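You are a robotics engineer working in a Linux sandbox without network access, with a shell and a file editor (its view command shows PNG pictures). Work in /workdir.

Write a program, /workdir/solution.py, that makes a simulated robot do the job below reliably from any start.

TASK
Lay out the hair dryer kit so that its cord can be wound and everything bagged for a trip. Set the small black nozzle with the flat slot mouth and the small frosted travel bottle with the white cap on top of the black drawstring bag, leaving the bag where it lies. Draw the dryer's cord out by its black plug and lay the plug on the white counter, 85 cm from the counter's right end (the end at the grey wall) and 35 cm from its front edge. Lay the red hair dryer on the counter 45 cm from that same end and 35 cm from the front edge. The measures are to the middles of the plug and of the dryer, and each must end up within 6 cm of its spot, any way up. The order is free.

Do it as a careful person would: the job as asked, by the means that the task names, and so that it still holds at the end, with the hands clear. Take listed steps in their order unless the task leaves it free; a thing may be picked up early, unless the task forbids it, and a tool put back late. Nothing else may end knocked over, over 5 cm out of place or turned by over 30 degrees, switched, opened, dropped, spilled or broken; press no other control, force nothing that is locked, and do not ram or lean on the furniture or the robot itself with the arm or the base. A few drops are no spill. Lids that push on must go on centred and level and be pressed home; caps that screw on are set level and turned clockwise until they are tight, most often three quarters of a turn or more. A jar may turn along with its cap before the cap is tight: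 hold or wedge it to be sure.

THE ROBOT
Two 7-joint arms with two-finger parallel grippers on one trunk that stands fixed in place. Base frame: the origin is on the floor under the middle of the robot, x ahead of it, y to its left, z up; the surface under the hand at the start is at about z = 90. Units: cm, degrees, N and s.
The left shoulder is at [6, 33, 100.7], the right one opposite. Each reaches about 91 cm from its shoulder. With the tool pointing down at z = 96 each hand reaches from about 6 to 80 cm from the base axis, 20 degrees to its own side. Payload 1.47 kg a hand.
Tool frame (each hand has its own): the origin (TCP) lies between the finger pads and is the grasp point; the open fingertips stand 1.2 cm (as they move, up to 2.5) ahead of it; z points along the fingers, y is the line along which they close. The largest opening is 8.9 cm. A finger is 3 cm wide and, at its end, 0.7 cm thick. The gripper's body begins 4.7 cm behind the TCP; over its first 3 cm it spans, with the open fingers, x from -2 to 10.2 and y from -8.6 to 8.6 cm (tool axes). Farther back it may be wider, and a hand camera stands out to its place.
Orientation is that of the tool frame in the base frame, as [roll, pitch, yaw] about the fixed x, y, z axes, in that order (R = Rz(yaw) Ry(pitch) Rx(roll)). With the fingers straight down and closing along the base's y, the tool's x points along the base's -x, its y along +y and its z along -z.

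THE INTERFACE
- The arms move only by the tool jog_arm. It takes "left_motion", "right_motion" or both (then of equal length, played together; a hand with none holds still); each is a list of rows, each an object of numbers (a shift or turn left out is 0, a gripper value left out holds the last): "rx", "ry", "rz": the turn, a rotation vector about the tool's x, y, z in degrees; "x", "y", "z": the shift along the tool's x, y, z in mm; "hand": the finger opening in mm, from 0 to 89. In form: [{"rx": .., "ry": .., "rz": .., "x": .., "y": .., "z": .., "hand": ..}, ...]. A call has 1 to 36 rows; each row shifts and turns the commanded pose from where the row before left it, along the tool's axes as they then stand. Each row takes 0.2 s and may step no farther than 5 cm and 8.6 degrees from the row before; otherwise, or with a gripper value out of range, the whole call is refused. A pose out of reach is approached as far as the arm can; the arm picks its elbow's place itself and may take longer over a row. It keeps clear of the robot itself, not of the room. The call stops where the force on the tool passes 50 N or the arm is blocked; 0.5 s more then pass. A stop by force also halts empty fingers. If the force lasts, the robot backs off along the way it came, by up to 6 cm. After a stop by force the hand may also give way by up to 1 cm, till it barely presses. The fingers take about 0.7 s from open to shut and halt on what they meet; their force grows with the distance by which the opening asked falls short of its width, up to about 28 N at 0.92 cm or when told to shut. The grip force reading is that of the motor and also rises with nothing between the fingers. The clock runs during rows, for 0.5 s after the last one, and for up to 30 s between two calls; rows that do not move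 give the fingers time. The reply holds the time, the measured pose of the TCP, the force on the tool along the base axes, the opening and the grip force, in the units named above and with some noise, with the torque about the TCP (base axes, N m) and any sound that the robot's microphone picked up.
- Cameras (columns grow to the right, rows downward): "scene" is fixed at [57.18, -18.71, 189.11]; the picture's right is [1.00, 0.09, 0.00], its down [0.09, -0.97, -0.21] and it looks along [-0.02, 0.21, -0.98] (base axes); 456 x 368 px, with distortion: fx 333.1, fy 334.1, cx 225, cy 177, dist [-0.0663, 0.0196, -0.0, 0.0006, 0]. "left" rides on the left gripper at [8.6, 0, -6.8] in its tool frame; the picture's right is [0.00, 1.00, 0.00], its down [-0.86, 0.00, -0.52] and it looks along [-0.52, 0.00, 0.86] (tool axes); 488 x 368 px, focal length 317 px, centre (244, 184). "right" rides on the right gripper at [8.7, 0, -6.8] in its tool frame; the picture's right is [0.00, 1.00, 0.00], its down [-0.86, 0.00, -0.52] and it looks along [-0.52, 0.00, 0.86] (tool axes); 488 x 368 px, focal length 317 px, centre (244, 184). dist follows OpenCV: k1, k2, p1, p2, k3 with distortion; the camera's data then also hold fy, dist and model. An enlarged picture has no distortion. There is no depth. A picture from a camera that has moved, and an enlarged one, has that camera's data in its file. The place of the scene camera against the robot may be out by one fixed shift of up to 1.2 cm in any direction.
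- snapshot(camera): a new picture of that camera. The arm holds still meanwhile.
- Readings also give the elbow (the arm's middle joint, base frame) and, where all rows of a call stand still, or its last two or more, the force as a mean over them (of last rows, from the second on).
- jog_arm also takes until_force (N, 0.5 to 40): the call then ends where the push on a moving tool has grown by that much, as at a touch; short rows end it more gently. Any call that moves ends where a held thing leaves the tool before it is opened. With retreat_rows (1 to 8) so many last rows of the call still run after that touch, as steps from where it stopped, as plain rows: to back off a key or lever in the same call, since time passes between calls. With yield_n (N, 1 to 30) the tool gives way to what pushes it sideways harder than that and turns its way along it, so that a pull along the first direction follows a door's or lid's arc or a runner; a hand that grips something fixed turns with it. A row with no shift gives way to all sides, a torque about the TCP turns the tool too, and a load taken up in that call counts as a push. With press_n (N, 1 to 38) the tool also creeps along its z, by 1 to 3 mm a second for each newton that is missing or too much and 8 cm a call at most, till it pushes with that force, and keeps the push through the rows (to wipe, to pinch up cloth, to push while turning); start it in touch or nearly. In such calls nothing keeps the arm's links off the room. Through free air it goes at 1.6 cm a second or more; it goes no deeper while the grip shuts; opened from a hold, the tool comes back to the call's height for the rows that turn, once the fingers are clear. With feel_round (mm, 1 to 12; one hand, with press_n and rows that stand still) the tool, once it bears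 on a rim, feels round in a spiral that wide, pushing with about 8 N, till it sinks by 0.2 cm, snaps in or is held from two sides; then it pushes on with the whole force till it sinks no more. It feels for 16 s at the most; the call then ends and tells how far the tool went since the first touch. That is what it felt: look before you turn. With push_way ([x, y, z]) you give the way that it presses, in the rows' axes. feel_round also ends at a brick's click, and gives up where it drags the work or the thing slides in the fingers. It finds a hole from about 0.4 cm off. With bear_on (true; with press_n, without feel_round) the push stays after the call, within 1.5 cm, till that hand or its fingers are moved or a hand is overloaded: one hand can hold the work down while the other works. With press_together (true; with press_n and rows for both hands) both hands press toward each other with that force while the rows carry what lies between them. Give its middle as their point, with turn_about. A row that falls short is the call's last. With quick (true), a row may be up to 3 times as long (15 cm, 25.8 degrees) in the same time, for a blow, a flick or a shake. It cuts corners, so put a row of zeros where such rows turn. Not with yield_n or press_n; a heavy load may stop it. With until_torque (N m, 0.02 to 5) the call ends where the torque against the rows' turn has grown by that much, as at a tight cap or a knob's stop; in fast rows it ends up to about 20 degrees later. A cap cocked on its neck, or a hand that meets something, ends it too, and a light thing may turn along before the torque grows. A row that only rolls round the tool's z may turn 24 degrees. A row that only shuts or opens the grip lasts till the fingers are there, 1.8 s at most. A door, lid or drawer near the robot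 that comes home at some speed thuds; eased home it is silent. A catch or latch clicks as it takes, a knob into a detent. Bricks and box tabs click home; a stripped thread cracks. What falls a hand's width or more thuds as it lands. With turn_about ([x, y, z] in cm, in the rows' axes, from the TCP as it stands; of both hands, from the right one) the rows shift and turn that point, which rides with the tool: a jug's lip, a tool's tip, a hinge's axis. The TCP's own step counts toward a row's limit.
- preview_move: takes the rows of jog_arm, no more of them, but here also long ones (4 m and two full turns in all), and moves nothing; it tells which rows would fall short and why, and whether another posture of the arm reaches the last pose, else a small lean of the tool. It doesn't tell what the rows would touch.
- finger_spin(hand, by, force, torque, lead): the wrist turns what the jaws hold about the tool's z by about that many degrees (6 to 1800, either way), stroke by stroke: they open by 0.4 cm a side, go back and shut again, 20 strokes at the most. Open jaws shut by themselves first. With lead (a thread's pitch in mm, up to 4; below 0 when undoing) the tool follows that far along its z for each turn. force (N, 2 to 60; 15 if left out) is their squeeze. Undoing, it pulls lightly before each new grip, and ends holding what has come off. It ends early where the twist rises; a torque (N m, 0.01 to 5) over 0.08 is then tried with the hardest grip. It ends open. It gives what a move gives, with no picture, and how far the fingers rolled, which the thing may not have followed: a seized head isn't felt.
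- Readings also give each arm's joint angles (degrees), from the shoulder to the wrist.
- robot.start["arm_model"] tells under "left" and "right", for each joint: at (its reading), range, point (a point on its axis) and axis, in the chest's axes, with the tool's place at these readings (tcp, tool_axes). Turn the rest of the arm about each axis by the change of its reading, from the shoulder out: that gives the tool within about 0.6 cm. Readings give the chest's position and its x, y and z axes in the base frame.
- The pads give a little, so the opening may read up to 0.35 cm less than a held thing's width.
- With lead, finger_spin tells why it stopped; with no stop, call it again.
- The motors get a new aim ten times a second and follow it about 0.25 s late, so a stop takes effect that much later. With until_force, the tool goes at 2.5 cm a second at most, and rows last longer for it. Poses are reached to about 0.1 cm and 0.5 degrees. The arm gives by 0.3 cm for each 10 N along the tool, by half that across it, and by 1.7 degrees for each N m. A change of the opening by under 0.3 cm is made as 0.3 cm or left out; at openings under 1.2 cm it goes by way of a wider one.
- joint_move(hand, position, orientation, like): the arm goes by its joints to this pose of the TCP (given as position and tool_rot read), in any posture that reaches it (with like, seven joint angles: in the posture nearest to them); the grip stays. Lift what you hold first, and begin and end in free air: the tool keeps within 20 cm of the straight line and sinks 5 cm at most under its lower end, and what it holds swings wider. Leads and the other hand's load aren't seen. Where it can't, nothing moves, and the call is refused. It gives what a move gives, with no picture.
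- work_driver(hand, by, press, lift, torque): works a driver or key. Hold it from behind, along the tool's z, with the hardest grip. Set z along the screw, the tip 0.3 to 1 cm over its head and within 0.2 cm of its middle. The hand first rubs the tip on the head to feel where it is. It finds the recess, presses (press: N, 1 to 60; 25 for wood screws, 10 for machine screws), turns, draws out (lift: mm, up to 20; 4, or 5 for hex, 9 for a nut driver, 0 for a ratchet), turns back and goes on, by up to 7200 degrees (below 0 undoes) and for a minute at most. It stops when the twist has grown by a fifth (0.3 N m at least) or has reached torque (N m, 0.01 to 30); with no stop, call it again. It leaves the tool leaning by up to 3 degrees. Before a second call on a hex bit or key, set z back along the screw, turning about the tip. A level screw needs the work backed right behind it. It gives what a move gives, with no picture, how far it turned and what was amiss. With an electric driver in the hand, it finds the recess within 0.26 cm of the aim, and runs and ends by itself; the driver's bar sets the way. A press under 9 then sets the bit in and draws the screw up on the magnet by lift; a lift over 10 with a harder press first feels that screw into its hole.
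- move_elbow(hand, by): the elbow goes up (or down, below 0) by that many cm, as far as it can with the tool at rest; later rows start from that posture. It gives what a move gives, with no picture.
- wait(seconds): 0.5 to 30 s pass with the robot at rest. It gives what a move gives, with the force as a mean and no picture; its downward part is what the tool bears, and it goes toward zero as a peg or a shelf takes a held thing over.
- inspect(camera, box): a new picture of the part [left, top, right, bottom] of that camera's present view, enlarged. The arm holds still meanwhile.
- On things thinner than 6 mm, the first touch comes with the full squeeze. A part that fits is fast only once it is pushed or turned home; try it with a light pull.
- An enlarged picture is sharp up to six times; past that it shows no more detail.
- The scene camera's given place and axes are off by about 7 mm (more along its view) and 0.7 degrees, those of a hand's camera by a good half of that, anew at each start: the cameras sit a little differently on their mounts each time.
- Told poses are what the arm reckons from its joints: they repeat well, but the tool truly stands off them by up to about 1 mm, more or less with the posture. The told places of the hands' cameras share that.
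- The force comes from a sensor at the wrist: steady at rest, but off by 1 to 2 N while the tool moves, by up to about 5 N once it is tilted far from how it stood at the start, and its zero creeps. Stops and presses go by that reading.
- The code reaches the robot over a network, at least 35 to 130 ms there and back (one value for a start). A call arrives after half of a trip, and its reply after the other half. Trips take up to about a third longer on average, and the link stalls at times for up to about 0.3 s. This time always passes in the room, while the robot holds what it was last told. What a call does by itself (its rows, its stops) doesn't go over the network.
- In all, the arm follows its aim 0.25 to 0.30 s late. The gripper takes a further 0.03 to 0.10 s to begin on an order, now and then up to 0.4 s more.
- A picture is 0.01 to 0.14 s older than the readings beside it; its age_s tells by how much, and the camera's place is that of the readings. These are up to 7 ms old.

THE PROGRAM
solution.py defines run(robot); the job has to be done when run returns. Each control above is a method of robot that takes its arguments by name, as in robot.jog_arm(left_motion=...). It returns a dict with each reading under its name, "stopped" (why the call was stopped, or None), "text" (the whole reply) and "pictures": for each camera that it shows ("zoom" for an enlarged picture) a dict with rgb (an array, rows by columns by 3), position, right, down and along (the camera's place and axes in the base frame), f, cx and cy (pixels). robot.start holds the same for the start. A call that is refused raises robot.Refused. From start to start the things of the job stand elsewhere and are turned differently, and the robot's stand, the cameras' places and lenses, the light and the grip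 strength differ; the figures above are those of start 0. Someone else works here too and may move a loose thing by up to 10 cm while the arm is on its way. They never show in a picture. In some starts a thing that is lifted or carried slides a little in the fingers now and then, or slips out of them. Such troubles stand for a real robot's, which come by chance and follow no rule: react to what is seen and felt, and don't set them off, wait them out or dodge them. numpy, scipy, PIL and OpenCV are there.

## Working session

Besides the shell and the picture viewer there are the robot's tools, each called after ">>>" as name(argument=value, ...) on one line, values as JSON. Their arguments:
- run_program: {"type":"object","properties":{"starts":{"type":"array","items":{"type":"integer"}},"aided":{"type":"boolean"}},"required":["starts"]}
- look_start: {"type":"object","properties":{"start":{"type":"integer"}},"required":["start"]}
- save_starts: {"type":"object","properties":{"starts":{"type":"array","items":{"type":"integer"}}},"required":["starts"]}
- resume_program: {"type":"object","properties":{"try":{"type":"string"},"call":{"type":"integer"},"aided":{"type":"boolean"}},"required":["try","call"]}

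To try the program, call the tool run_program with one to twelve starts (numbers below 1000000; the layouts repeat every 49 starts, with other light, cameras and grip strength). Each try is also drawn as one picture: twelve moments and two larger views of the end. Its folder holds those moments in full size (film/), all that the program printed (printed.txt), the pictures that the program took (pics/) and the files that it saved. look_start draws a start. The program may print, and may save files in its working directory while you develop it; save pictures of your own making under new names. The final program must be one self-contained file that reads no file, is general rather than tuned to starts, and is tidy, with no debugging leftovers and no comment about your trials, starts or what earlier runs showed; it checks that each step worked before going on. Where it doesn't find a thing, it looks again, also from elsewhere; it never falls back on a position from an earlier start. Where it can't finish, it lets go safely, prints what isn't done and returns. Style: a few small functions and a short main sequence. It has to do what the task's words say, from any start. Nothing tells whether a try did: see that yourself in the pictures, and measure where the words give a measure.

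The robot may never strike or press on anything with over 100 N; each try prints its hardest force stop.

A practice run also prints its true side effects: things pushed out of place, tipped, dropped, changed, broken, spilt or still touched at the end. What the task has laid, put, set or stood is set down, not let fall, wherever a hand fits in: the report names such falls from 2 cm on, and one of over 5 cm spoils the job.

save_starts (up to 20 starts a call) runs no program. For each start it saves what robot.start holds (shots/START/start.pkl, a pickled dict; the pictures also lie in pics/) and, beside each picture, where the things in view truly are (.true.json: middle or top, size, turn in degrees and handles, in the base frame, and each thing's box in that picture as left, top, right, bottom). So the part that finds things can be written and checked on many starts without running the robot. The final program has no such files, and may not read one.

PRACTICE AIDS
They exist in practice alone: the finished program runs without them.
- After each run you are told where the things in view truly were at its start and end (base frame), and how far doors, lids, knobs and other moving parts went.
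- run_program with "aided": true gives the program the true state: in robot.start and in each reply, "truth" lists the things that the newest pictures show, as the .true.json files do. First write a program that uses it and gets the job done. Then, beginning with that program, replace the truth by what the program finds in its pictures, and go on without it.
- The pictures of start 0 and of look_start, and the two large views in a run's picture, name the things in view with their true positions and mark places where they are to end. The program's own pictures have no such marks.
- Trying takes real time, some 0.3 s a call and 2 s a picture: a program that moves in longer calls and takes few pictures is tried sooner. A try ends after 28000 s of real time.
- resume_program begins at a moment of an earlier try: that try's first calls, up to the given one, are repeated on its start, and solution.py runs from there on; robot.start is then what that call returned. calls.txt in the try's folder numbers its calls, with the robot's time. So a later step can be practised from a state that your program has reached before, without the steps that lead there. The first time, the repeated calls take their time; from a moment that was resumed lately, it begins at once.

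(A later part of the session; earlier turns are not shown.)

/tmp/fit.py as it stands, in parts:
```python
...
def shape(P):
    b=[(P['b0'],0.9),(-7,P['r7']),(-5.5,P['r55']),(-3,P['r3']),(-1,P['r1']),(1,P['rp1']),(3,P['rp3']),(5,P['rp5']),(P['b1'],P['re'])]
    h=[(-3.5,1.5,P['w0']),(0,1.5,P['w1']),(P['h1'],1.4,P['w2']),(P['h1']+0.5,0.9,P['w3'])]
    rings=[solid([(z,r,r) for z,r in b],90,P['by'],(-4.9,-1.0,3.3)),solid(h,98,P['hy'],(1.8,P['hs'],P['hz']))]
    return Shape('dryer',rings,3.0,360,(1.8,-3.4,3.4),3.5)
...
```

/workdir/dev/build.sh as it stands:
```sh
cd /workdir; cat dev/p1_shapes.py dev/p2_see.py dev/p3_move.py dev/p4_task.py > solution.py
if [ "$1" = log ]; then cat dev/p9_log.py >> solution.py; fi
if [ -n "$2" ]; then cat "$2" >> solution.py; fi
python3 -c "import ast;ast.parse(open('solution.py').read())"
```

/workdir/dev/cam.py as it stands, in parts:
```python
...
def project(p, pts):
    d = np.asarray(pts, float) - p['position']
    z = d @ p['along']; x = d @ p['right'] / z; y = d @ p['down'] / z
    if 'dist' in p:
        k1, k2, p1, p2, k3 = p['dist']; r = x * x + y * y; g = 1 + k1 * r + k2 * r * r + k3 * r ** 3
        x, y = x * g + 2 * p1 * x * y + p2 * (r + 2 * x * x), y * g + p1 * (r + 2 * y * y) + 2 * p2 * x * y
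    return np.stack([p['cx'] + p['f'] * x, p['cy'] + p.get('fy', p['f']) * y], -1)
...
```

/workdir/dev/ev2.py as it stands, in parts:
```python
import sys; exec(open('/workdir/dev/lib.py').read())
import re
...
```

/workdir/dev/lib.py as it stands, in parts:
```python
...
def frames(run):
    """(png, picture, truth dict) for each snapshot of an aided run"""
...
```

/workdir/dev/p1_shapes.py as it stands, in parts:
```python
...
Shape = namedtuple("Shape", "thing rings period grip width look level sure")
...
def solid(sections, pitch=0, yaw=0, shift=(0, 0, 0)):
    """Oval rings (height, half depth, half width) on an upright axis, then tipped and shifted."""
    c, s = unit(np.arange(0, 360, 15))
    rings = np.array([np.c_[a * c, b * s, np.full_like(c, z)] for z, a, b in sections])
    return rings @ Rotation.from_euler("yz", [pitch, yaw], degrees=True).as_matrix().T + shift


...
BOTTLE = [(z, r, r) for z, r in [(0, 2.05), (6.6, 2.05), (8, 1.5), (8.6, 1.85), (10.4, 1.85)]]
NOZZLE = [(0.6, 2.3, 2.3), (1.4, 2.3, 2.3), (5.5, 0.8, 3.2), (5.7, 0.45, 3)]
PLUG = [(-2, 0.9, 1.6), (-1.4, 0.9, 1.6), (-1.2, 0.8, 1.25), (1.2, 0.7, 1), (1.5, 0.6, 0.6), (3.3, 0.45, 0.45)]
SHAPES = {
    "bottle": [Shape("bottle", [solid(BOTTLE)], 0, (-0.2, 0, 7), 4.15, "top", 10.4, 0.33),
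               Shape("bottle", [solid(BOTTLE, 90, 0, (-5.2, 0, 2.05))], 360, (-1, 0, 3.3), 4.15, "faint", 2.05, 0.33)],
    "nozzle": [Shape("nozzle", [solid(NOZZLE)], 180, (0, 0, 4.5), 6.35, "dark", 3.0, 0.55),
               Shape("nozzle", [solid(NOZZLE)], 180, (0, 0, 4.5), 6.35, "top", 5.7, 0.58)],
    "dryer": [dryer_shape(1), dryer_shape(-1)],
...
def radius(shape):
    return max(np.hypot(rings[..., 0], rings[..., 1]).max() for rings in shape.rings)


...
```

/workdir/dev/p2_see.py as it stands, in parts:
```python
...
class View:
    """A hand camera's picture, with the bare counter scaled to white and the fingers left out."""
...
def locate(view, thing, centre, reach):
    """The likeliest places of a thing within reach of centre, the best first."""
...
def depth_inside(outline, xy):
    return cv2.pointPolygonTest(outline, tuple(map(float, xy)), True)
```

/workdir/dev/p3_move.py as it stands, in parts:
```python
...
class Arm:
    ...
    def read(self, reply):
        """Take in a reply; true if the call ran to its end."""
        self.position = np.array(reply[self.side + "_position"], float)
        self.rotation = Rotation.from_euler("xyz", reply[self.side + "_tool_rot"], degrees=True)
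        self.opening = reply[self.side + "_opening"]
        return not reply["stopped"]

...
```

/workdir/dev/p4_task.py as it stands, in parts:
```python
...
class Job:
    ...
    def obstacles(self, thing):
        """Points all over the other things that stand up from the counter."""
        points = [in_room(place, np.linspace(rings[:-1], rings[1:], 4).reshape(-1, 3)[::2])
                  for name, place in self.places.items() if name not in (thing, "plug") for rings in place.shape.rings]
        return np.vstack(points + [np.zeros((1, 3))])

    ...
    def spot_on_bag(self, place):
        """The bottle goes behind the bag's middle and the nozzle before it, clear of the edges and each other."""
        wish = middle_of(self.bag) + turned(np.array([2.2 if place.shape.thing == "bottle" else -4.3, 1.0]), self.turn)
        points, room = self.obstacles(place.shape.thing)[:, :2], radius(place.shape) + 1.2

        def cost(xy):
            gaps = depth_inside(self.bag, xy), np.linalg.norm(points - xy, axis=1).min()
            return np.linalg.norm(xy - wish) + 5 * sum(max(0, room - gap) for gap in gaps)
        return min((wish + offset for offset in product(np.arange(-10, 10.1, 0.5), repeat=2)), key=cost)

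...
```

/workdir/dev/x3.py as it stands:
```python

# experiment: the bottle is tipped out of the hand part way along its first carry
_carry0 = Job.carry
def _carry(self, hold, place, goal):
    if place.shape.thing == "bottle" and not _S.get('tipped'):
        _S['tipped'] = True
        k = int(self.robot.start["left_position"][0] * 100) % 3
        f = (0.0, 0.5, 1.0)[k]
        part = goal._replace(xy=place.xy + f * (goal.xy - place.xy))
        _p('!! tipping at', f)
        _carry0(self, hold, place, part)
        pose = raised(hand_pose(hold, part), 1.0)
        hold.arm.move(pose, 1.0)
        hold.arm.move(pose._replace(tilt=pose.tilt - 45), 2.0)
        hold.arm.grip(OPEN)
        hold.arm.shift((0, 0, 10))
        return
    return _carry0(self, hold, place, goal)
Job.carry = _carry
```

>>> run_program(starts=[44,45,46,47,48], aided=true)

```text
start 44: the program ran to its end; ended at 242 s after 167 calls; force stops 0; side effects: none; picture: runs/023_start44/film.png
truly, at the start (base frame, cm): concentrator nozzle middle [55.6, 2.7, 92.8], turned -135.0 degrees; drawstring bag middle [75.2, 0.2, 91.2], its own corners [[63.8, 16.1, 90.1], [72.9, -11.4, 91.5], [75.8, -11.9, 92.0], [82.2, 15.0, 94.6]], 58% lying open; travel bottle middle [42.4, 10.7, 95.1], turned -54.0 degrees; hair dryer plug middle [27.6, 6.0, 90.9], turned 92.0 degrees; white counter top [49.0, 11.0, 90.0], turned -90.0 degrees; hair dryer middle [50.0, -23.6, 92.1], turned 130.0 degrees; lid middle [42.4, 10.7, 99.8], turned -54.0 degrees; hair dryer cord middle [34.1, -11.6, 90.5]; hair dryer switch middle [52.0, -20.1, 94.2], slid to 0.0 (shut 0.0, open 2.2)
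truly, at the end (base frame, cm): concentrator nozzle middle [69.7, 6.8, 93.0], turned -125.0 degrees; drawstring bag middle [75.1, 0.2, 91.1], its own corners [[63.8, 16.2, 90.2], [72.9, -11.4, 91.5], [75.8, -11.9, 92.0], [81.5, 14.5, 94.6]], 58% lying open; travel bottle middle [77.8, 0.5, 92.2], turned 30.0 degrees; hair dryer plug middle [50.2, 30.8, 90.9], turned 60.0 degrees; white counter top [49.0, 11.0, 90.0], turned -90.0 degrees; hair dryer middle [50.0, -10.0, 92.2], turned 119.0 degrees
truly, parts that move: hair dryer switch slides from 0 (shut) to 22 (open) mm: 0 at the start, 0 to 0 on the way, 0 at the end; fan wheel turns from 0 (shut) to 360 (open) degrees: 0 at the start, 0 to 0.1 on the way, 0.1 at the end
The kit is laid out.

start 45: the program ran to its end; ended at 292 s after 197 calls; force stops 0; side effects: none; picture: runs/023_start45/film.png
truly, at the start (base frame, cm): concentrator nozzle middle [40.7, 15.0, 92.8], turned -107.0 degrees; drawstring bag middle [75.2, 0.2, 91.2], its own corners [[63.8, 16.1, 90.1], [72.9, -11.5, 91.5], [75.8, -12.0, 92.0], [82.2, 15.0, 94.6]], 58% lying open; travel bottle middle [49.5, 19.4, 95.1], turned 15.0 degrees; hair dryer plug middle [27.6, 6.0, 90.9], turned 92.0 degrees; white counter top [49.0, 11.0, 90.0], turned -90.0 degrees; hair dryer middle [50.0, -23.6, 92.1], turned 130.0 degrees; lid middle [49.5, 19.4, 99.8], turned 15.0 degrees; hair dryer cord middle [34.1, -11.6, 90.5]; hair dryer switch middle [52.0, -20.1, 94.2], slid to 0.0 (shut 0.0, open 2.2)
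truly, at the end (base frame, cm): concentrator nozzle middle [71.4, -0.3, 93.0], turned -165.0 degrees; drawstring bag middle [75.1, 0.2, 91.1], its own corners [[63.6, 16.1, 90.1], [72.9, -11.4, 91.5], [75.8, -11.9, 92.0], [81.3, 14.9, 94.0]], 59% lying open; travel bottle middle [77.1, 4.4, 92.2], turned 76.0 degrees; hair dryer plug middle [49.8, 30.5, 90.9], turned 60.0 degrees; white counter top [49.0, 11.0, 90.0], turned -90.0 degrees; hair dryer middle [49.8, -10.2, 92.2], turned 119.0 degrees
truly, parts that move: hair dryer switch slides from 0 (shut) to 22 (open) mm: 0 at the start, 0 to 0 on the way, 0 at the end; fan wheel turns from 0 (shut) to 360 (open) degrees: 0 at the start, 0 to 0 on the way, -0 at the end
The kit is laid out.

start 46: the program ran to its end; ended at 729 s after 476 calls; force stops 1, the hardest at 50 N; side effects: bag was pushed out of place; travel bottle was dropped, not set down; picture: runs/023_start46/film.png
truly, at the start (base frame, cm): concentrator nozzle middle [38.2, 15.0, 92.8], turned 69.0 degrees; drawstring bag middle [75.2, 0.2, 91.2], its own corners [[63.8, 16.1, 90.1], [72.9, -11.5, 91.5], [75.8, -12.0, 92.0], [82.2, 15.0, 94.6]], 58% lying open; travel bottle middle [60.4, 1.1, 95.1], turned 128.0 degrees; hair dryer plug middle [27.6, 6.0, 90.9], turned 92.0 degrees; white counter top [49.0, 11.0, 90.0], turned -90.0 degrees; hair dryer middle [50.0, -23.6, 92.1], turned 130.0 degrees; hair dryer cord middle [34.1, -11.6, 90.5]; hair dryer switch middle [52.0, -20.1, 94.2], slid to 0.0 (shut 0.0, open 2.2); lid middle [60.4, 1.1, 99.8], turned 128.0 degrees
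truly, at the end (base frame, cm): concentrator nozzle middle [70.6, 6.9, 92.9], turned 154.0 degrees; drawstring bag middle [75.9, 7.7, 90.9], its own corners [[58.4, 11.7, 90.0], [78.4, -0.1, 91.2], [81.4, -0.7, 91.5], [76.4, 26.0, 90.8]], 56% lying open; travel bottle middle [77.9, 11.2, 92.2], turned -168.0 degrees; hair dryer plug middle [49.6, 30.8, 90.9], turned 60.0 degrees; white counter top [49.0, 11.0, 90.0], turned -90.0 degrees; hair dryer middle [50.0, -9.8, 92.2], turned 119.0 degrees
truly, parts that move: hair dryer switch slides from 0 (shut) to 22 (open) mm: 0 at the start, 0 to 0 on the way, 0 at the end; fan wheel turns from 0 (shut) to 360 (open) degrees: 0 at the start, 0 to 0 on the way, -0 at the end; outlet switch turns from -12 (shut) to 12 (open) degrees: -12 at the start, -12 to -12 on the way, -12 at the end
The kit is laid out.

start 47: the program ran to its end; ended at 291 s after 198 calls; force stops 0; side effects: none; picture: runs/023_start47/film.png
truly, at the start (base frame, cm): concentrator nozzle middle [54.7, 2.9, 92.8], turned -60.0 degrees; drawstring bag middle [75.2, 0.2, 91.2], its own corners [[63.8, 16.1, 90.1], [72.9, -11.5, 91.5], [75.8, -12.0, 92.0], [82.2, 15.0, 94.6]], 58% lying open; travel bottle middle [41.8, 27.9, 95.1], turned -60.0 degrees; hair dryer plug middle [27.6, 6.0, 90.9], turned 92.0 degrees; white counter top [49.0, 11.0, 90.0], turned -90.0 degrees; hair dryer middle [50.0, -23.6, 92.1], turned 130.0 degrees; lid middle [41.8, 27.9, 99.8], turned -60.0 degrees; hair dryer cord middle [34.1, -11.6, 90.5]; hair dryer switch middle [52.0, -20.1, 94.2], slid to 0.0 (shut 0.0, open 2.2)
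truly, at the end (base frame, cm): concentrator nozzle middle [71.4, 0.1, 93.3], turned -31.0 degrees; drawstring bag middle [75.1, 0.2, 91.1], its own corners [[63.6, 16.2, 90.1], [72.9, -11.5, 91.5], [75.8, -12.0, 92.0], [80.9, 14.9, 93.6]], 58% lying open; travel bottle middle [77.2, 4.2, 92.2], turned -119.0 degrees; hair dryer plug middle [49.8, 31.1, 90.9], turned 62.0 degrees; white counter top [49.0, 11.0, 90.0], turned -90.0 degrees; hair dryer middle [49.8, -9.7, 92.2], turned 118.0 degrees
truly, parts that move: hair dryer switch slides from 0 (shut) to 22 (open) mm: 0 at the start, 0 to 0 on the way, 0 at the end; fan wheel turns from 0 (shut) to 360 (open) degrees: 0 at the start, 0 to 0.3 on the way, 0.3 at the end
The kit is laid out.

start 48: the program ran to its end; ended at 256 s after 173 calls; force stops 0; side effects: none; picture: runs/023_start48/film.png
truly, at the start (base frame, cm): concentrator nozzle middle [56.6, 9.6, 92.8], turned -38.0 degrees; drawstring bag middle [75.2, 0.2, 91.2], its own corners [[63.8, 16.1, 90.1], [72.9, -11.5, 91.5], [75.8, -12.0, 92.0], [82.2, 15.0, 94.6]], 58% lying open; travel bottle middle [35.7, 16.8, 95.1], turned 21.0 degrees; hair dryer plug middle [27.6, 6.0, 90.9], turned 92.0 degrees; white counter top [49.0, 11.0, 90.0], turned -90.0 degrees; hair dryer middle [50.0, -23.6, 92.1], turned 130.0 degrees; lid middle [35.7, 16.8, 99.8], turned 21.0 degrees; hair dryer cord middle [34.1, -11.6, 90.5]; hair dryer switch middle [52.0, -20.1, 94.2], slid to 0.0 (shut 0.0, open 2.2); fan wheel middle [56.4, -24.5, 93.9], turned to 0.0 degrees (shut 0.0, open 360.0)
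truly, at the end (base frame, cm): concentrator nozzle middle [70.8, 0.3, 93.0], turned -9.0 degrees; drawstring bag middle [74.9, 0.2, 91.1], its own corners [[63.4, 16.0, 90.1], [72.9, -11.5, 91.5], [75.8, -12.0, 92.0], [81.6, 15.2, 93.4]], 58% lying open; travel bottle middle [75.3, 9.6, 92.2], turned -55.0 degrees; hair dryer plug middle [49.9, 30.9, 90.9], turned 62.0 degrees; white counter top [49.0, 11.0, 90.0], turned -90.0 degrees; hair dryer middle [49.8, -10.0, 92.2], turned 118.0 degrees
truly, parts that move: hair dryer switch slides from 0 (shut) to 22 (open) mm: 0 at the start, 0 to 0 on the way, 0 at the end; fan wheel turns from 0 (shut) to 360 (open) degrees: 0 at the start, 0 to 0 on the way, -0 at the end
The kit is laid out.
```

```bash
cd /workdir && python3 dev/brief.py 023
```

```text
===== 023_start44 167 241.9 s joint_move counter [15.0, -54.8] 0.0 | p4.2
!! tipping at 1.0 c4.2 b[77.2,4.5,97.7]-54/0
!! @41 left hand out of reach, approached as far as the arm can: row 5 (row 5: the arm is stretched; short by 0.1 cm and 5.0 degrees)
!! short @41 left [77.0, 4.5, 98.0] 333 -10 by 0.2 cm 26.3 deg {}
!! @43 left hand out of reach, approached as far as the arm can: row 1 (row 1: the arm is stretched; short by 0.9 cm and 0.0 degrees)
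!! @44 left hand out of reach, approached as far as the arm can: row 5 (row 5: the arm is stretched; short by 1.3 cm and 0.0 degrees)
!! @45 left hand out of reach, approached as far as the arm can: row 1 (row 1: the arm is stretched; short by 2.6 cm and 0.0 degrees) b[77.8,0.5,92.2]30/90 | p6.31 c6.31 n[69.9,6.7,95.3]-125/1 rel95.0 n[69.7,6.8,93.0]-125/2 | p3.56 c3.56 d[50.0,-9.8,94.6]117/98 p[25.7,8.7,90.9]123/93 rel93.3 d[50.1,-10.0,92.3]118/98 | p3.36 c3.36 p[50.2,30.2,93.2]68/93 touch92.85 touch92.85 touch92.85 rel92.8 p[50.2,30.8,90.9]60/93
 cpu 43 lowest {'dryer': 1.51, 'nozzle': 1.23, 'bottle': 2.01, 'plug': 1.19}
===== 023_start45 197 291.5 s joint_move counter [14.8, -55.0] 0.0 | p4.2
!! tipping at 0.5 c4.2 b[63.5,11.9,97.7]15/0
!! @45 left hand out of reach, approached as far as the arm can: row 5 (row 5: the arm is stretched; short by 1.6 cm and 0.0 degrees)
!! @46 left hand out of reach, approached as far as the arm can: row 1 (row 1: the arm is stretched; short by 1.2 cm and 0.0 degrees)
!! @47 left hand out of reach, approached as far as the arm can: row 1 (row 1: the arm is stretched; short by 2.3 cm and 0.0 degrees) b[64.5,11.3,92.1]74/90 | p4.07 c4.07 b[77.5,4.4,94.6]74/90 touch95.53 touch95.54 touch95.47 rel95.5 b[77.1,4.4,92.2]75/91 | p6.31 c6.31 n[71.3,-0.4,95.3]-166/2 rel95.0 n[71.4,-0.3,93.0]-165/3 | p3.56 c3.56 d[49.9,-10.1,94.6]117/98 p[25.8,8.7,90.8]123/93 touch93.36 rel93.3 d[49.9,-10.2,92.3]118/98 | p3.37 c3.37 p[49.8,30.1,93.4]65/94 touch92.8 touch92.8 touch92.8 rel92.8 p[49.8,30.5,90.9]60/93
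 cpu 46 lowest {'dryer': 1.43, 'nozzle': 1.31, 'bottle': 1.52, 'plug': 1.21}
===== 023_start46 476 728.8 s joint_move counter [15.4, -55.0] 0.5 | p4.22
!! tipping at 0.0 c4.22 b[60.5,1.0,97.8]128/1
!! @45 left hand out of reach, approached as far as the arm can: row 2 (row 2: the arm is stretched; short by 0.7 cm and 0.0 degrees)
!! @46 left hand out of reach, approached as far as the arm can: row 1 (row 1: the arm is stretched; short by 1.4 cm and 0.0 degrees)
!! @47 left hand out of reach, approached as far as the arm can: row 1 (row 1: the arm is stretched; short by 2.5 cm and 0.0 degrees) b[60.8,3.0,92.1]69/90
  see @72 h31 r11 bottle NO 1 [61.2, 3.2] 156 score 1.69 err 0.4 dh 87 next 0.45
  see @76 h31 r11 bottle NO 1 [61.0, 3.2] 336 score 1.72 err 0.3 dh -93 next 0.79
  see @88 h44 r24 bottle OK 0 [69.0, -15.1] 3 score 0.98 err 19.8 dh 0 next 1.31
  see @91 h32 r11 bottle NO 1 [80.6, -17.0] 87 score 0.56 err 28.1 dh 18 next 0.52
  see @95 h32 r11 bottle NO 0 [76.1, -17.3] -9 score 0.53 err 25.4 dh 0 next 0.53 | p6.31 c6.31 n[70.8,5.2,95.5]109/0 rel95.0 n[70.7,5.2,93.0]109/1 | p3.57 c3.57 d[50.1,-9.7,94.6]118/98 p[25.5,9.0,90.9]123/93 rel93.4 d[50.1,-9.7,92.3]118/98 | p3.34 c3.34 p[49.6,30.4,93.3]66/94 touch92.78 touch92.78 touch92.78 rel92.8 p[49.6,30.8,90.9]60/93 | p4.1 c4.1 b[77.5,-0.1,94.6]69/90 n[70.4,6.7,92.9]141/0 touch95.89 touch95.4 touch95.18 rel95.2 b[73.6,-1.6,92.6]-77/98 | p4.1
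!! stop @270 stopped in row 7 (left hand): the force on the tool passed its limit at 50  [78.8, 1.99, 95.23]
!! short @270 left [84.3, 6.1, 95.8] 319 35 by 6.9 cm 8.6 deg {} c4.1 b[78.4,2.5,94.8]-119/96 touch95.16 touch95.21 touch95.16 rel95.2 b[77.3,2.9,94.0]-173/79
  see @288 h24 r11 bottle OK 1 [77.9, 2.2] 126 score 1.21 err 0.9 dh -61 next 0.48
!! @291 left hand out of reach, approached as far as the arm can: row 6 (row 6: the arm is stretched; short by 0.8 cm and 0.0 degrees)
  see @300 h24 r11 bottle OK 1 [77.9, 2.2] 126 score 1.19 err 0.9 dh -61 next 0.46
!! @303 left hand out of reach, approached as far as the arm can: row 6 (row 6: the arm is stretched; short by 0.9 cm and 0.0 degrees)
  see @308 h32 r11 bottle NO 1 [77.9, 2.7] 126 score 1.03 err 0.6 dh -61 next 0.84
  see @312 h31 r11 bottle NO 1 [77.5, 3.0] 303 score 0.95 err 0.2 dh 116 next 0.79
  see @315 h43 r24 bottle OK 0 [73.8, 6.8] -3 score 1.14 err 5.2 dh 0 next 1.56
  see @318 h31 r11 bottle NO 1 [77.9, 2.6] 126 score 0.95 err 0.6 dh -61 next 0.85
  see @322 h31 r11 bottle NO 1 [77.9, 2.6] 306 score 0.97 err 0.6 dh 119 next 0.73
  see @326 h43 r24 bottle OK 0 [73.8, 2.9] -3 score 1.05 err 3.5 dh 0 next 1.57
  see @330 h32 r11 bottle NO 1 [77.6, 3.5] 306 score 0.96 err 0.7 dh 119 next 0.75
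  see @334 h31 r11 bottle NO 1 [77.7, 2.9] 126 score 0.91 err 0.4 dh -61 next 0.76
  see @339 h43 r24 bottle OK 0 [73.3, 11.3] -3 score 1.33 err 9.3 dh 0 next 0.70
  see @342 h31 r11 bottle NO 1 [77.5, 2.8] 303 score 0.96 err 0.3 dh 116 next 0.77
  see @346 h32 r11 bottle NO 1 [78.1, 1.6] 303 score 0.97 err 1.6 dh 116 next 0.79 | p3.99
!! short @426 left [81.1, 14.3, 95.8] 316 35 by 3.2 cm 5.5 deg {}
carry @426 False opening 5.32 [79.2, 11.8, 95.0] b[79.7,10.0,96.3]-170/72 rel95.0
!! stop @429 stopped in row 6 (left hand): the held thing left the tool; the commanded p [78.5, 16.88, 100.89] b[77.9,11.2,92.2]-168/90
 cpu 200 lowest {'dryer': 1.44, 'nozzle': 1.32, 'bottle': 0.9, 'plug': 1.19}
===== 023_start47 198 291.1 s joint_move counter [14.8, -54.7] 0.0 | p4.17
!! tipping at 0.0 c4.17 b[41.7,27.7,97.6]-61/0 b[44.0,30.5,92.1]-119/90 | p4.05 c4.05 b[77.2,4.3,94.6]-119/91 rel93.5 b[77.2,4.3,92.2]-120/91 | p6.33 c6.33 n[71.4,0.1,95.2]-31/1 rel95.1 n[71.4,0.1,93.3]-31/2 | p3.57 c3.57 d[49.8,-9.6,94.5]117/98 p[25.9,8.3,90.9]125/93 touch93.47 rel93.4 d[49.9,-9.8,92.3]118/98 | p3.33 c3.33 p[49.8,30.5,93.4]71/94 touch92.81 touch92.81 touch92.81 rel92.8 p[49.8,31.1,90.9]62/93
 cpu 50 lowest {'dryer': 1.56, 'nozzle': 1.15, 'bottle': 1.43, 'plug': 1.18}
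===== 023_start48 173 255.9 s joint_move counter [14.8, -55.0] 0.0 | p4.05
!! tipping at 1.0 c4.05 b[76.8,3.9,97.2]8/3
!! @43 left hand out of reach, approached as far as the arm can: row 4 (row 4: the arm is stretched; short by 0.1 cm and 3.0 degrees)
!! short @43 left [77.3, 4.0, 98.0] -7 -10 by 0.1 cm 28.4 deg {}
!! @45 left hand out of reach, approached as far as the arm can: row 1 (row 1: the arm is stretched; short by 0.9 cm and 0.0 degrees)
!! @46 left hand out of reach, approached as far as the arm can: row 6 (row 6: the arm is stretched; short by 0.7 cm and 0.0 degrees)
!! @47 left hand out of reach, approached as far as the arm can: row 1 (row 1: the arm is stretched; short by 2.0 cm and 0.0 degrees) b[75.3,9.6,92.2]-55/91 | p6.33 c6.28 n[70.9,0.2,95.3]-10/3 rel95.0 n[70.8,0.3,93.0]-9/2 | p3.55 c3.55 d[49.8,-10.0,94.4]117/98 p[25.7,8.7,90.9]123/93 touch93.57 touch93.57 touch93.57 rel93.6 d[49.8,-10.1,92.2]118/98 | p3.35 c3.35 p[49.8,30.3,93.4]69/94 touch92.73 touch92.73 touch92.73 rel92.7 p[49.9,30.9,90.9]62/93
 cpu 42 lowest {'dryer': 1.48, 'nozzle': 1.33, 'bottle': 1.7, 'plug': 1.19}
```

```bash
cd /workdir && grep -v "true @\|^bag True" runs/023_start46/log.txt | sed -n 17,42p | cut -c1-150; echo ...; grep -n "plan bottle\|pick\|carry\|true @.*bottle\|^bag" runs/023_start46/log.txt | tail -32 | cut -c1-140
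```

```text
  see @52 h31 r11 bottle OK 1 [61.2, 3.2] 156 score 1.84 err 0.4 dh 87 next 0.41
plan bottle left tilt 35 az -24 -> [77.5, 5.1] -24 strain 0.0 0.0 clear 12.3 20.7
  see @56 h24 r11 bottle OK 1 [61.2, 3.0] 339 score 1.68 err 0.4 dh -90 next 0.96
  see @62 h31 r11 bottle OK 1 [61.2, 3.2] 339 score 1.83 err 0.4 dh -90 next 0.43
plan bottle left tilt 35 az -21 -> [77.5, 5.1] -21 strain 0.0 0.0 clear 12.1 19.8
  see @66 h24 r11 bottle OK 1 [61.0, 3.0] 156 score 1.66 err 0.3 dh 87 next 0.95
  see @72 h31 r11 bottle NO 1 [61.2, 3.2] 156 score 1.69 err 0.4 dh 87 next 0.45
  see @76 h31 r11 bottle NO 1 [61.0, 3.2] 336 score 1.72 err 0.3 dh -93 next 0.79
  see @79 h43 r24 bottle NO 1 [61.1, 3.4] 339 score 1.93 err 0.5 dh -90 next 0.59
  see @82 h44 r24 bottle NO 1 [61.1, 2.9] 156 score 1.62 err 0.4 dh 87 next 0.69
  see @85 h43 r24 bottle NO 1 [61.4, 3.2] 339 score 1.59 err 0.6 dh -90 next 0.75
  see @88 h44 r24 bottle OK 0 [69.0, -15.1] 3 score 0.98 err 19.8 dh 0 next 1.31
  see @91 h32 r11 bottle NO 1 [80.6, -17.0] 87 score 0.56 err 28.1 dh 18 next 0.52
  see @95 h32 r11 bottle NO 0 [76.1, -17.3] -9 score 0.53 err 25.4 dh 0 next 0.53
  see @99 h43 r24 bottle NO 1 [86.1, 11.8] 273 score 0.55 err 26.7 dh -156 next 0.51
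  see @101 h43 r24 bottle NO 1 [40.5, 11.7] 72 score 0.71 err 22.1 dh 3 next 0.49
  see @103 h43 r24 bottle NO 0 [55.5, 10.4] -6 score 0.68 err 9.1 dh 0 next 0.62
  see @106 h44 r24 bottle NO 0 [27.7, -15.5] 3 score 0.53 err 37.9 dh 0 next 0.43
  see @108 h43 r24 bottle NO 0 [62.7, -27.0] 6 score 0.78 err 30.1 dh 0 next 0.65
  see @110 h44 r24 bottle NO 0 [55.2, -20.9] -6 score 0.43 err 24.5 dh 0 next 0.42
  see @113 h43 r24 bottle NO 1 [42.4, 13.2] 72 score 0.55 err 21.0 dh 3 next 0.45
  see @116 h43 r24 bottle NO 0 [45.1, -19.1] 9 score 0.46 err 27.1 dh 0 next 0.42
  see @122 h31 r11 nozzle OK 0 [38.4, 15.2] 159 score 1.38 err 0.3 dh 0 next 0.39
plan nozzle right tilt 35 az -21 -> [71.1, 5.1] 19 strain 1.2 0.0 clear 18.1 14.0
  see @127 h25 r11 nozzle OK 0 [38.5, 14.9] 159 score 1.45 err 0.3 dh 0 next 0.45
  see @129 h20 r11 nozzle OK 0 [38.5, 14.9] 159 score 1.35 err 0.3 dh 0 next 0.43
...
87:bag True ([75.3, 4.1], 509)
90:plan bottle left tilt 35 az -24 -> [78.0, 0.1] -24 strain 0.0 0.0 clear 1.7 3.0
92:bag True ([75.4, 4.1], 513)
94:plan bottle left tilt 35 az -21 -> [78.1, 0.1] -21 strain 0.0 0.0 clear 2.0 1.4
97:pick @240 bottle True opening 4.1 [60.3, 3.4, 95.9]
98:carry @242 True opening 4.1 [76.9, 0.1, 95.9]
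99:   true @243 bottle [77.5, -0.1, 94.6] 69.0 90
105:   true @253 bottle [73.6, -1.6, 92.6] -77.0 98
106:bag True ([74.1, 11.7], 462)
108:plan bottle left tilt 35 az -51 -> [76.3, 12.7] -41 strain 0.1 0.1 clear 0.1 2.1
111:pick @269 bottle True opening 4.1 [73.1, -1.0, 95.8]
114:carry @270 True opening 4.1 [78.8, 2.0, 95.2]
115:   true @271 bottle [78.4, 2.5, 94.8] -119.0 96
120:   true @281 bottle [77.3, 2.9, 94.0] -173.0 79
121:bag True ([73.6, 12.0], 449)
123:plan bottle left tilt 35 az -54 -> [75.8, 13.1] -44 strain 0.9 0.2 clear 0.5 1.5
127:bag True ([73.6, 12.1], 449)
129:plan bottle left tilt 35 az -54 -> [75.8, 13.1] -44 strain 0.5 0.2 clear 0.4 1.5
133:bag True ([73.6, 12.0], 449)
154:bag True ([73.6, 12.0], 451)
158:bag True ([73.6, 12.1], 450)
165:plan bottle left tilt 35 az -54 -> [76.3, 13.6] -54 strain 0.8 0.3 clear 1.6 1.6
168:bag True ([73.6, 12.0], 449)
170:plan bottle left tilt 35 az -54 -> [76.3, 14.1] -44 strain 0.2 0.2 clear -0.3 2.0
173:pick @425 bottle True opening 3.99 [76.8, 4.0, 95.7]
175:carry @426 False opening 5.32 [79.2, 11.8, 95.0]
176:   true @427 bottle [79.7, 10.0, 96.3] -170.0 72
179:   true @433 bottle [77.9, 11.2, 92.2] -168.0 90
180:bag True ([73.9, 11.6], 480)
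182:bag True ([73.9, 11.6], 480)
186:bag True ([73.8, 11.6], 478)
188:bag True ([73.9, 11.6], 480)
```

View /workdir/runs/023_start46/film.png

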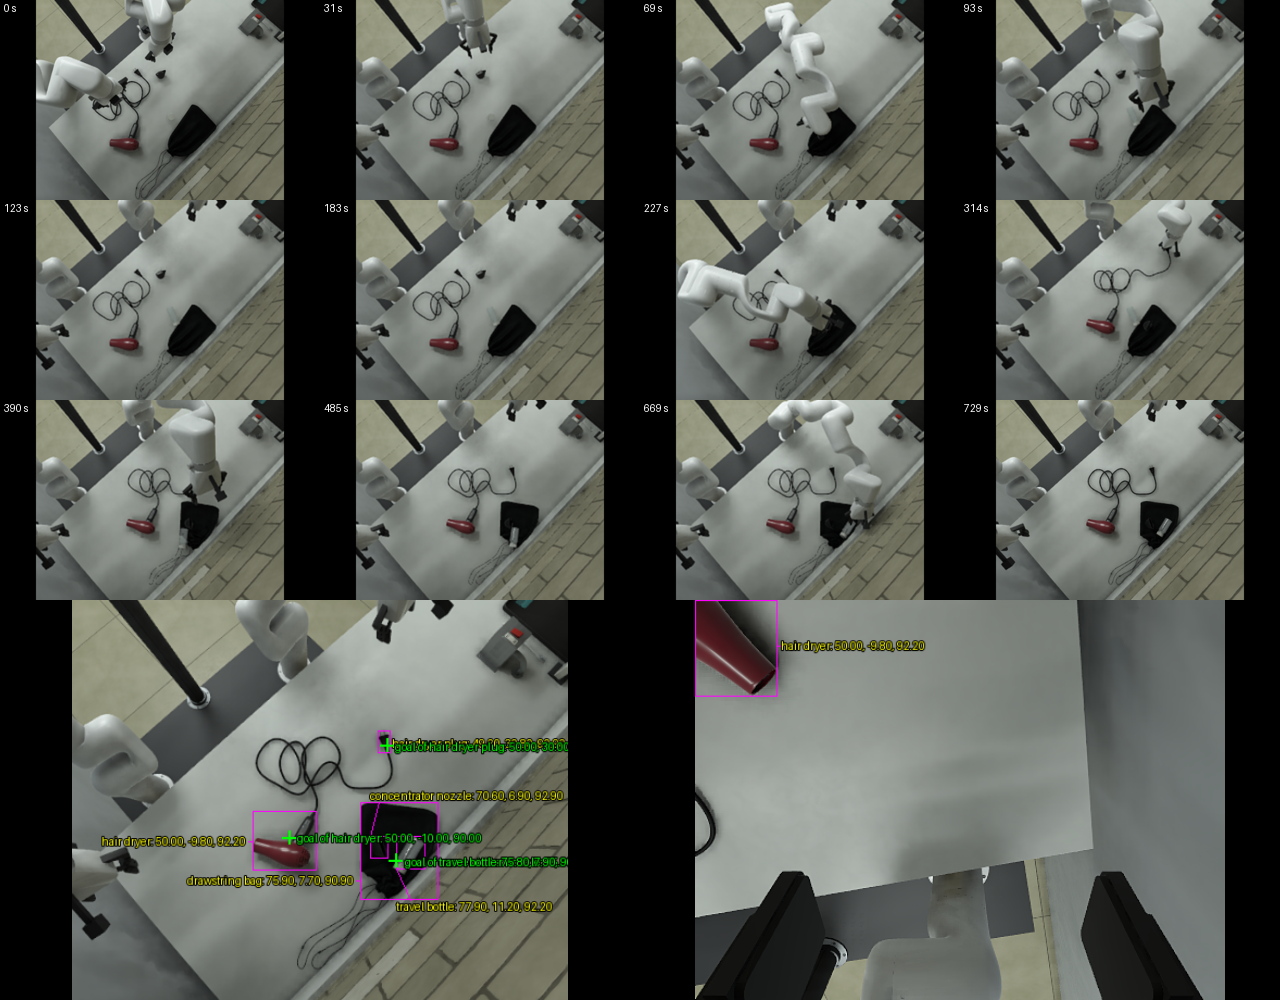

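```bash
cd /workdir && python3 - <<'E'
p='/workdir/dev/p1_shapes.py'; s=open(p).read()
s=s.replace('''Shape("bottle", [solid(BOTTLE, 90, 0, (-5.2, 0, 2.05))], 360, (-1, 0, 3.3), 4.15, "faint", 2.05, 0.33)]''','''Shape("bottle", [solid(LYING_BOTTLE, 90, 0, (0, 0, 2.05))], 180, (0, 0, 3.5), 4.15, "faint", 2.05, 0.33)]''')
s=s.replace('''NOZZLE = [''','''LYING_BOTTLE = [(z, r, r) for z, r in [(-5.2, 1.9), (0, 2.05), (5.2, 1.9)]]   # its two ends look much alike
NOZZLE = [''')
open(p,'w').write(s)
p='/workdir/dev/p4_task.py'; s=open(p).read()
s=s.replace('''points, room = self.obstacles(place.shape.thing)[:, :2], radius(place.shape) + 1.2''','''points, size = self.obstacles(place.shape.thing)[:, :2], radius(place.shape)''')
s=s.replace('''            gaps = depth_inside(self.bag, xy), np.linalg.norm(points - xy, axis=1).min()
            return np.linalg.norm(xy - wish) + 5 * sum(max(0, room - gap) for gap in gaps)''','''            lacks = 1.6 * size - depth_inside(self.bag, xy), size + 1.2 - np.linalg.norm(points - xy, axis=1).min()
            return np.linalg.norm(xy - wish) + 5 * np.maximum(lacks, 0).sum()''')
open(p,'w').write(s)
E
cat > dev/ev3.py <<'E'
import sys; exec(open('/workdir/dev/lib.py').read())
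for run in sys.argv[1:]:
    out=[]
    for f,p,T,call in frames(run):
        t=T.get('travel bottle')
        if not t or abs(t['tilt']-90)>10: continue
        xy=np.array(t['centre'][:2]); uv=cam.project(p,np.array([t['centre']]))[0]
        if not(90<uv[0]<400 and 50<uv[1]<200): continue
        c=locate(View(p),'bottle',xy,8)[0]
        out.append('%d:%.2f/%.1f/%d'%([s is c.shape for s in SHAPES['bottle']].index(True),c.score,np.linalg.norm(c.xy-xy),(c.heading-t['yaw'])%180-90))
    print(run,*out[:30])
E
export OMP_NUM_THREADS=1; python3 dev/ev3.py runs/023_*; sh dev/build.sh log dev/x3.py
```

```text
runs/023_start44 1:2.28/0.8/0 1:2.24/0.7/0 1:2.23/0.8/0 1:1.00/0.6/0 1:2.26/0.8/0 1:2.18/0.8/0 1:2.22/0.8/0 1:2.24/0.7/0 1:2.26/0.8/0 1:2.24/0.8/0
runs/023_start45 1:1.88/0.2/1 1:1.83/0.2/1 1:1.55/0.2/1 1:1.54/0.2/-3 1:1.33/0.2/0 1:1.51/0.2/-3 1:1.52/0.2/-1 1:1.76/0.2/-1 1:1.50/0.2/-1 1:1.54/0.2/-1 1:1.53/0.2/-1 1:1.79/0.2/-1
runs/023_start46 1:2.06/0.3/0 1:1.90/0.3/0 1:1.94/0.3/0 1:1.93/0.3/0 1:1.98/0.3/0 1:1.88/0.3/0 1:1.97/0.4/0 1:1.75/0.1/0 1:1.66/0.5/0 1:0.97/0.0/-3 1:1.40/0.5/0 1:1.68/0.3/0 1:1.67/0.3/0 1:1.67/0.3/0 1:1.73/0.3/0 1:1.52/0.3/0 1:1.91/0.4/-64 1:1.72/0.5/-64 1:1.73/0.2/-64 1:1.74/0.2/-67 1:2.54/0.2/0 1:2.53/0.2/0 1:2.50/0.2/0 1:2.53/0.2/0 1:2.51/0.2/0 1:2.54/0.3/0 1:2.50/0.2/0
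runs/023_start47 1:1.80/0.9/-1 1:1.73/0.8/-1 1:1.88/1.1/-3 1:2.04/0.8/0 1:1.94/1.0/0 1:1.93/0.3/0 1:1.89/0.8/-1 1:2.14/0.8/-1 1:1.90/0.8/-1 1:2.00/0.7/-1 1:1.84/0.8/-1 1:2.14/0.7/-1
runs/023_start48 1:2.43/0.5/-2 1:2.35/0.5/-2 1:1.51/0.8/-2 1:2.34/0.5/-2 1:2.30/0.6/-2 1:2.34/0.5/-2 1:2.27/0.3/-2 1:2.33/0.5/-2 1:2.25/0.6/-2
```

>>> run_program(starts=[45,46,53,55,57,60], aided=true)

```text
start 45: the program ran to its end; ended at 284 s after 194 calls; force stops 0; side effects: none; picture: runs/024_start45/film.png
truly, at the start (base frame, cm): concentrator nozzle middle [40.7, 15.0, 92.8], turned -107.0 degrees; drawstring bag middle [75.2, 0.2, 91.2], its own corners [[63.8, 16.1, 90.1], [72.9, -11.5, 91.5], [75.8, -12.0, 92.0], [82.2, 15.0, 94.6]], 58% lying open; travel bottle middle [49.5, 19.4, 95.1], turned 15.0 degrees; hair dryer plug middle [27.6, 6.0, 90.9], turned 92.0 degrees; white counter top [49.0, 11.0, 90.0], turned -90.0 degrees; hair dryer middle [50.0, -23.6, 92.1], turned 130.0 degrees; lid middle [49.5, 19.4, 99.8], turned 15.0 degrees; hair dryer cord middle [34.1, -11.6, 90.5]; hair dryer switch middle [52.0, -20.1, 94.2], slid to 0.0 (shut 0.0, open 2.2)
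truly, at the end (base frame, cm): concentrator nozzle middle [72.3, -0.7, 93.3], turned -161.0 degrees; drawstring bag middle [75.0, 0.0, 91.1], its own corners [[63.3, 15.6, 90.2], [72.9, -11.4, 91.5], [75.8, -11.9, 92.0], [82.1, 15.0, 94.5]], 59% lying open; travel bottle middle [75.6, 4.3, 92.2], turned 78.0 degrees; hair dryer plug middle [49.8, 30.7, 90.9], turned 60.0 degrees; white counter top [49.0, 11.0, 90.0], turned -90.0 degrees; hair dryer middle [49.9, -10.2, 92.2], turned 119.0 degrees
truly, parts that move: hair dryer switch slides from 0 (shut) to 22 (open) mm: 0 at the start, 0 to 0 on the way, 0 at the end; fan wheel turns from 0 (shut) to 360 (open) degrees: 0 at the start, 0 to 0 on the way, -0 at the end
The kit is laid out.

start 46: the program ran to its end; ended at 278 s after 196 calls; force stops 0; side effects: none; picture: runs/024_start46/film.png
truly, at the start (base frame, cm): concentrator nozzle middle [38.2, 15.0, 92.8], turned 69.0 degrees; drawstring bag middle [75.2, 0.2, 91.2], its own corners [[63.8, 16.1, 90.1], [72.9, -11.5, 91.5], [75.8, -12.0, 92.0], [82.2, 15.0, 94.6]], 58% lying open; travel bottle middle [60.4, 1.1, 95.1], turned 128.0 degrees; hair dryer plug middle [27.6, 6.0, 90.9], turned 92.0 degrees; white counter top [49.0, 11.0, 90.0], turned -90.0 degrees; hair dryer middle [50.0, -23.6, 92.1], turned 130.0 degrees; hair dryer cord middle [34.1, -11.6, 90.5]; hair dryer switch middle [52.0, -20.1, 94.2], slid to 0.0 (shut 0.0, open 2.2); lid middle [60.4, 1.1, 99.8], turned 128.0 degrees
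truly, at the end (base frame, cm): concentrator nozzle middle [71.4, 0.5, 93.2], turned 148.0 degrees; drawstring bag middle [75.1, 0.2, 91.1], its own corners [[63.7, 16.2, 90.1], [72.9, -11.3, 91.5], [75.8, -11.9, 92.0], [82.3, 15.0, 94.6]], 59% lying open; travel bottle middle [75.6, 5.7, 92.2], turned 57.0 degrees; hair dryer plug middle [49.8, 31.0, 90.9], turned 61.0 degrees; white counter top [49.0, 11.0, 90.0], turned -90.0 degrees; hair dryer middle [50.0, -9.6, 92.2], turned 118.0 degrees
truly, parts that move: hair dryer switch slides from 0 (shut) to 22 (open) mm: 0 at the start, 0 to 0 on the way, 0 at the end; fan wheel turns from 0 (shut) to 360 (open) degrees: 0 at the start, -0.2 to 0 on the way, -0.2 at the end; outlet switch turns from -12 (shut) to 12 (open) degrees: -12 at the start, -12 to -12 on the way, -12 at the end
The kit is laid out.

start 53: the program ran to its end; ended at 308 s after 200 calls; force stops 0; side effects: none; picture: runs/024_start53/film.png
truly, at the start (base frame, cm): concentrator nozzle middle [43.6, 17.6, 92.8], turned 58.0 degrees; drawstring bag middle [80.2, 0.2, 91.2], its own corners [[68.8, 16.1, 90.1], [77.9, -11.5, 91.5], [80.8, -12.0, 92.0], [87.2, 15.0, 94.6]], 58% lying open; travel bottle middle [65.1, 22.9, 95.1], turned 44.0 degrees; hair dryer plug middle [32.6, 6.0, 90.9], turned 92.0 degrees; white counter top [54.0, 11.0, 90.0], turned -90.0 degrees; hair dryer middle [55.0, -23.6, 92.1], turned 130.0 degrees; hair dryer cord middle [39.1, -11.6, 90.5]; hair dryer switch middle [57.0, -20.1, 94.2], slid to 0.0 (shut 0.0, open 2.2); fan wheel middle [61.4, -24.5, 93.9], turned to 0.0 degrees (shut 0.0, open 360.0); lid middle [65.1, 22.9, 99.8], turned 44.0 degrees
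truly, at the end (base frame, cm): concentrator nozzle middle [78.0, -0.4, 93.2], turned 156.0 degrees; drawstring bag middle [80.0, 0.1, 91.1], its own corners [[68.5, 15.8, 90.0], [77.9, -11.5, 91.5], [80.8, -12.0, 92.0], [87.1, 15.0, 94.5]], 58% lying open; travel bottle middle [80.6, 4.9, 92.2], turned -106.0 degrees; hair dryer plug middle [54.8, 30.7, 90.9], turned 60.0 degrees; white counter top [54.0, 11.0, 90.0], turned -90.0 degrees; hair dryer middle [54.7, -9.7, 92.2], turned 118.0 degrees
truly, parts that move: hair dryer switch slides from 0 (shut) to 22 (open) mm: 0 at the start, 0 to 0 on the way, 0 at the end; fan wheel turns from 0 (shut) to 360 (open) degrees: 0 at the start, -0.3 to 0 on the way, -0 at the end
The kit is laid out.

start 55: the program ran to its end; ended at 456 s after 309 calls; force stops 0; side effects: none; picture: runs/024_start55/film.png
truly, at the start (base frame, cm): concentrator nozzle middle [38.9, 15.6, 92.8], turned -73.0 degrees; drawstring bag middle [75.2, 0.2, 91.2], its own corners [[63.8, 16.1, 90.1], [72.9, -11.5, 91.5], [75.8, -12.0, 92.0], [82.2, 15.0, 94.6]], 58% lying open; travel bottle middle [55.7, -5.4, 95.1], turned -64.0 degrees; hair dryer plug middle [27.6, 6.0, 90.9], turned 92.0 degrees; white counter top [49.0, 11.0, 90.0], turned -90.0 degrees; hair dryer middle [50.0, -23.6, 92.1], turned 130.0 degrees; hair dryer cord middle [34.1, -11.6, 90.5]; hair dryer switch middle [52.0, -20.1, 94.2], slid to 0.0 (shut 0.0, open 2.2); lid middle [55.7, -5.4, 99.8], turned -64.0 degrees; fan wheel middle [56.4, -24.5, 93.9], turned to 0.0 degrees (shut 0.0, open 360.0)
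truly, at the end (base frame, cm): concentrator nozzle middle [72.0, 0.5, 93.6], turned -34.0 degrees; drawstring bag middle [75.1, 0.1, 91.1], its own corners [[63.6, 16.0, 90.1], [72.9, -11.5, 91.5], [75.8, -12.0, 92.0], [82.3, 15.0, 94.5]], 58% lying open; travel bottle middle [75.5, 5.5, 92.2], turned -119.0 degrees; hair dryer plug middle [47.4, 59.4, 90.9], turned 61.0 degrees; white counter top [49.0, 11.0, 90.0], turned -90.0 degrees; hair dryer middle [49.5, -18.1, 92.1], turned 109.0 degrees; hair dryer cord middle [44.1, 23.3, 90.7]
truly, parts that move: hair dryer switch slides from 0 (shut) to 22 (open) mm: 0 at the start, 0 to 0 on the way, 0 at the end; fan wheel turns from 0 (shut) to 360 (open) degrees: 0 at the start, 0 to 0 on the way, 0 at the end; outlet switch turns from -12 (shut) to 12 (open) degrees: -12 at the start, -12 to -12 on the way, -12 at the end
Not seen in place: dryer

start 57: the program ran to its end; ended at 285 s after 198 calls; force stops 0; side effects: none; picture: runs/024_start57/film.png
truly, at the start (base frame, cm): concentrator nozzle middle [59.2, -8.0, 92.8], turned 167.0 degrees; drawstring bag middle [75.2, -4.8, 91.2], its own corners [[63.8, 11.1, 90.1], [72.9, -16.5, 91.5], [75.8, -17.0, 92.0], [82.2, 10.0, 94.6]], 58% lying open; travel bottle middle [36.1, 5.2, 95.1], turned -32.0 degrees; hair dryer plug middle [27.6, 1.0, 90.9], turned 92.0 degrees; white counter top [49.0, 6.0, 90.0], turned -90.0 degrees; hair dryer middle [50.0, -28.6, 92.1], turned 130.0 degrees; lid middle [36.1, 5.2, 99.8], turned -32.0 degrees; hair dryer cord middle [34.1, -16.6, 90.5]; hair dryer switch middle [52.0, -25.1, 94.2], slid to 0.0 (shut 0.0, open 2.2); fan wheel middle [56.4, -29.5, 93.9], turned to 0.0 degrees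 (shut 0.0, open 360.0)
truly, at the end (base frame, cm): concentrator nozzle middle [71.5, -4.9, 93.3], turned 141.0 degrees; drawstring bag middle [75.1, -4.8, 91.1], its own corners [[63.6, 11.2, 90.1], [72.9, -16.5, 91.5], [75.8, -17.0, 92.0], [82.4, 10.0, 94.6]], 59% lying open; travel bottle middle [75.9, -0.3, 92.2], turned 55.0 degrees; hair dryer plug middle [49.8, 26.1, 90.9], turned 60.0 degrees; white counter top [49.0, 6.0, 90.0], turned -90.0 degrees; hair dryer middle [50.4, -14.6, 92.2], turned 118.0 degrees
truly, parts that move: hair dryer switch slides from 0 (shut) to 22 (open) mm: 0 at the start, 0 to 0 on the way, 0 at the end; fan wheel turns from 0 (shut) to 360 (open) degrees: 0 at the start, -0.4 to 0 on the way, -0.4 at the end
The kit is laid out.

start 60: the program ran to its end; ended at 244 s after 172 calls; force stops 0; side effects: none; picture: runs/024_start60/film.png
truly, at the start (base frame, cm): concentrator nozzle middle [49.3, 16.6, 92.8], turned 141.0 degrees; drawstring bag middle [75.2, 0.2, 91.2], its own corners [[63.8, 16.1, 90.1], [72.9, -11.5, 91.5], [75.8, -12.0, 92.0], [82.2, 15.0, 94.6]], 58% lying open; travel bottle middle [61.4, -2.6, 95.1], turned 4.0 degrees; hair dryer plug middle [27.6, 6.0, 90.9], turned 92.0 degrees; white counter top [49.0, 11.0, 90.0], turned -90.0 degrees; hair dryer middle [50.0, -23.6, 92.1], turned 130.0 degrees; hair dryer cord middle [34.1, -11.6, 90.5]; hair dryer switch middle [52.0, -20.1, 94.2], slid to 0.0 (shut 0.0, open 2.2); lid middle [61.4, -2.6, 99.8], turned 4.0 degrees
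truly, at the end (base frame, cm): concentrator nozzle middle [71.6, 6.2, 93.1], turned 138.0 degrees; drawstring bag middle [75.3, 0.2, 91.1], its own corners [[63.8, 15.9, 90.2], [73.0, -11.3, 91.5], [75.9, -11.9, 92.0], [82.3, 15.0, 94.6]], 58% lying open; travel bottle middle [70.3, 0.1, 92.2], turned 62.0 degrees; hair dryer plug middle [49.5, 31.3, 90.9], turned 59.0 degrees; white counter top [49.0, 11.0, 90.0], turned -90.0 degrees; hair dryer middle [49.9, -9.7, 92.2], turned 119.0 degrees
truly, parts that move: hair dryer switch slides from 0 (shut) to 22 (open) mm: 0 at the start, 0 to 0 on the way, 0 at the end; fan wheel turns from 0 (shut) to 360 (open) degrees: 0 at the start, -0.1 to 0 on the way, -0.1 at the end
The kit is laid out.
```

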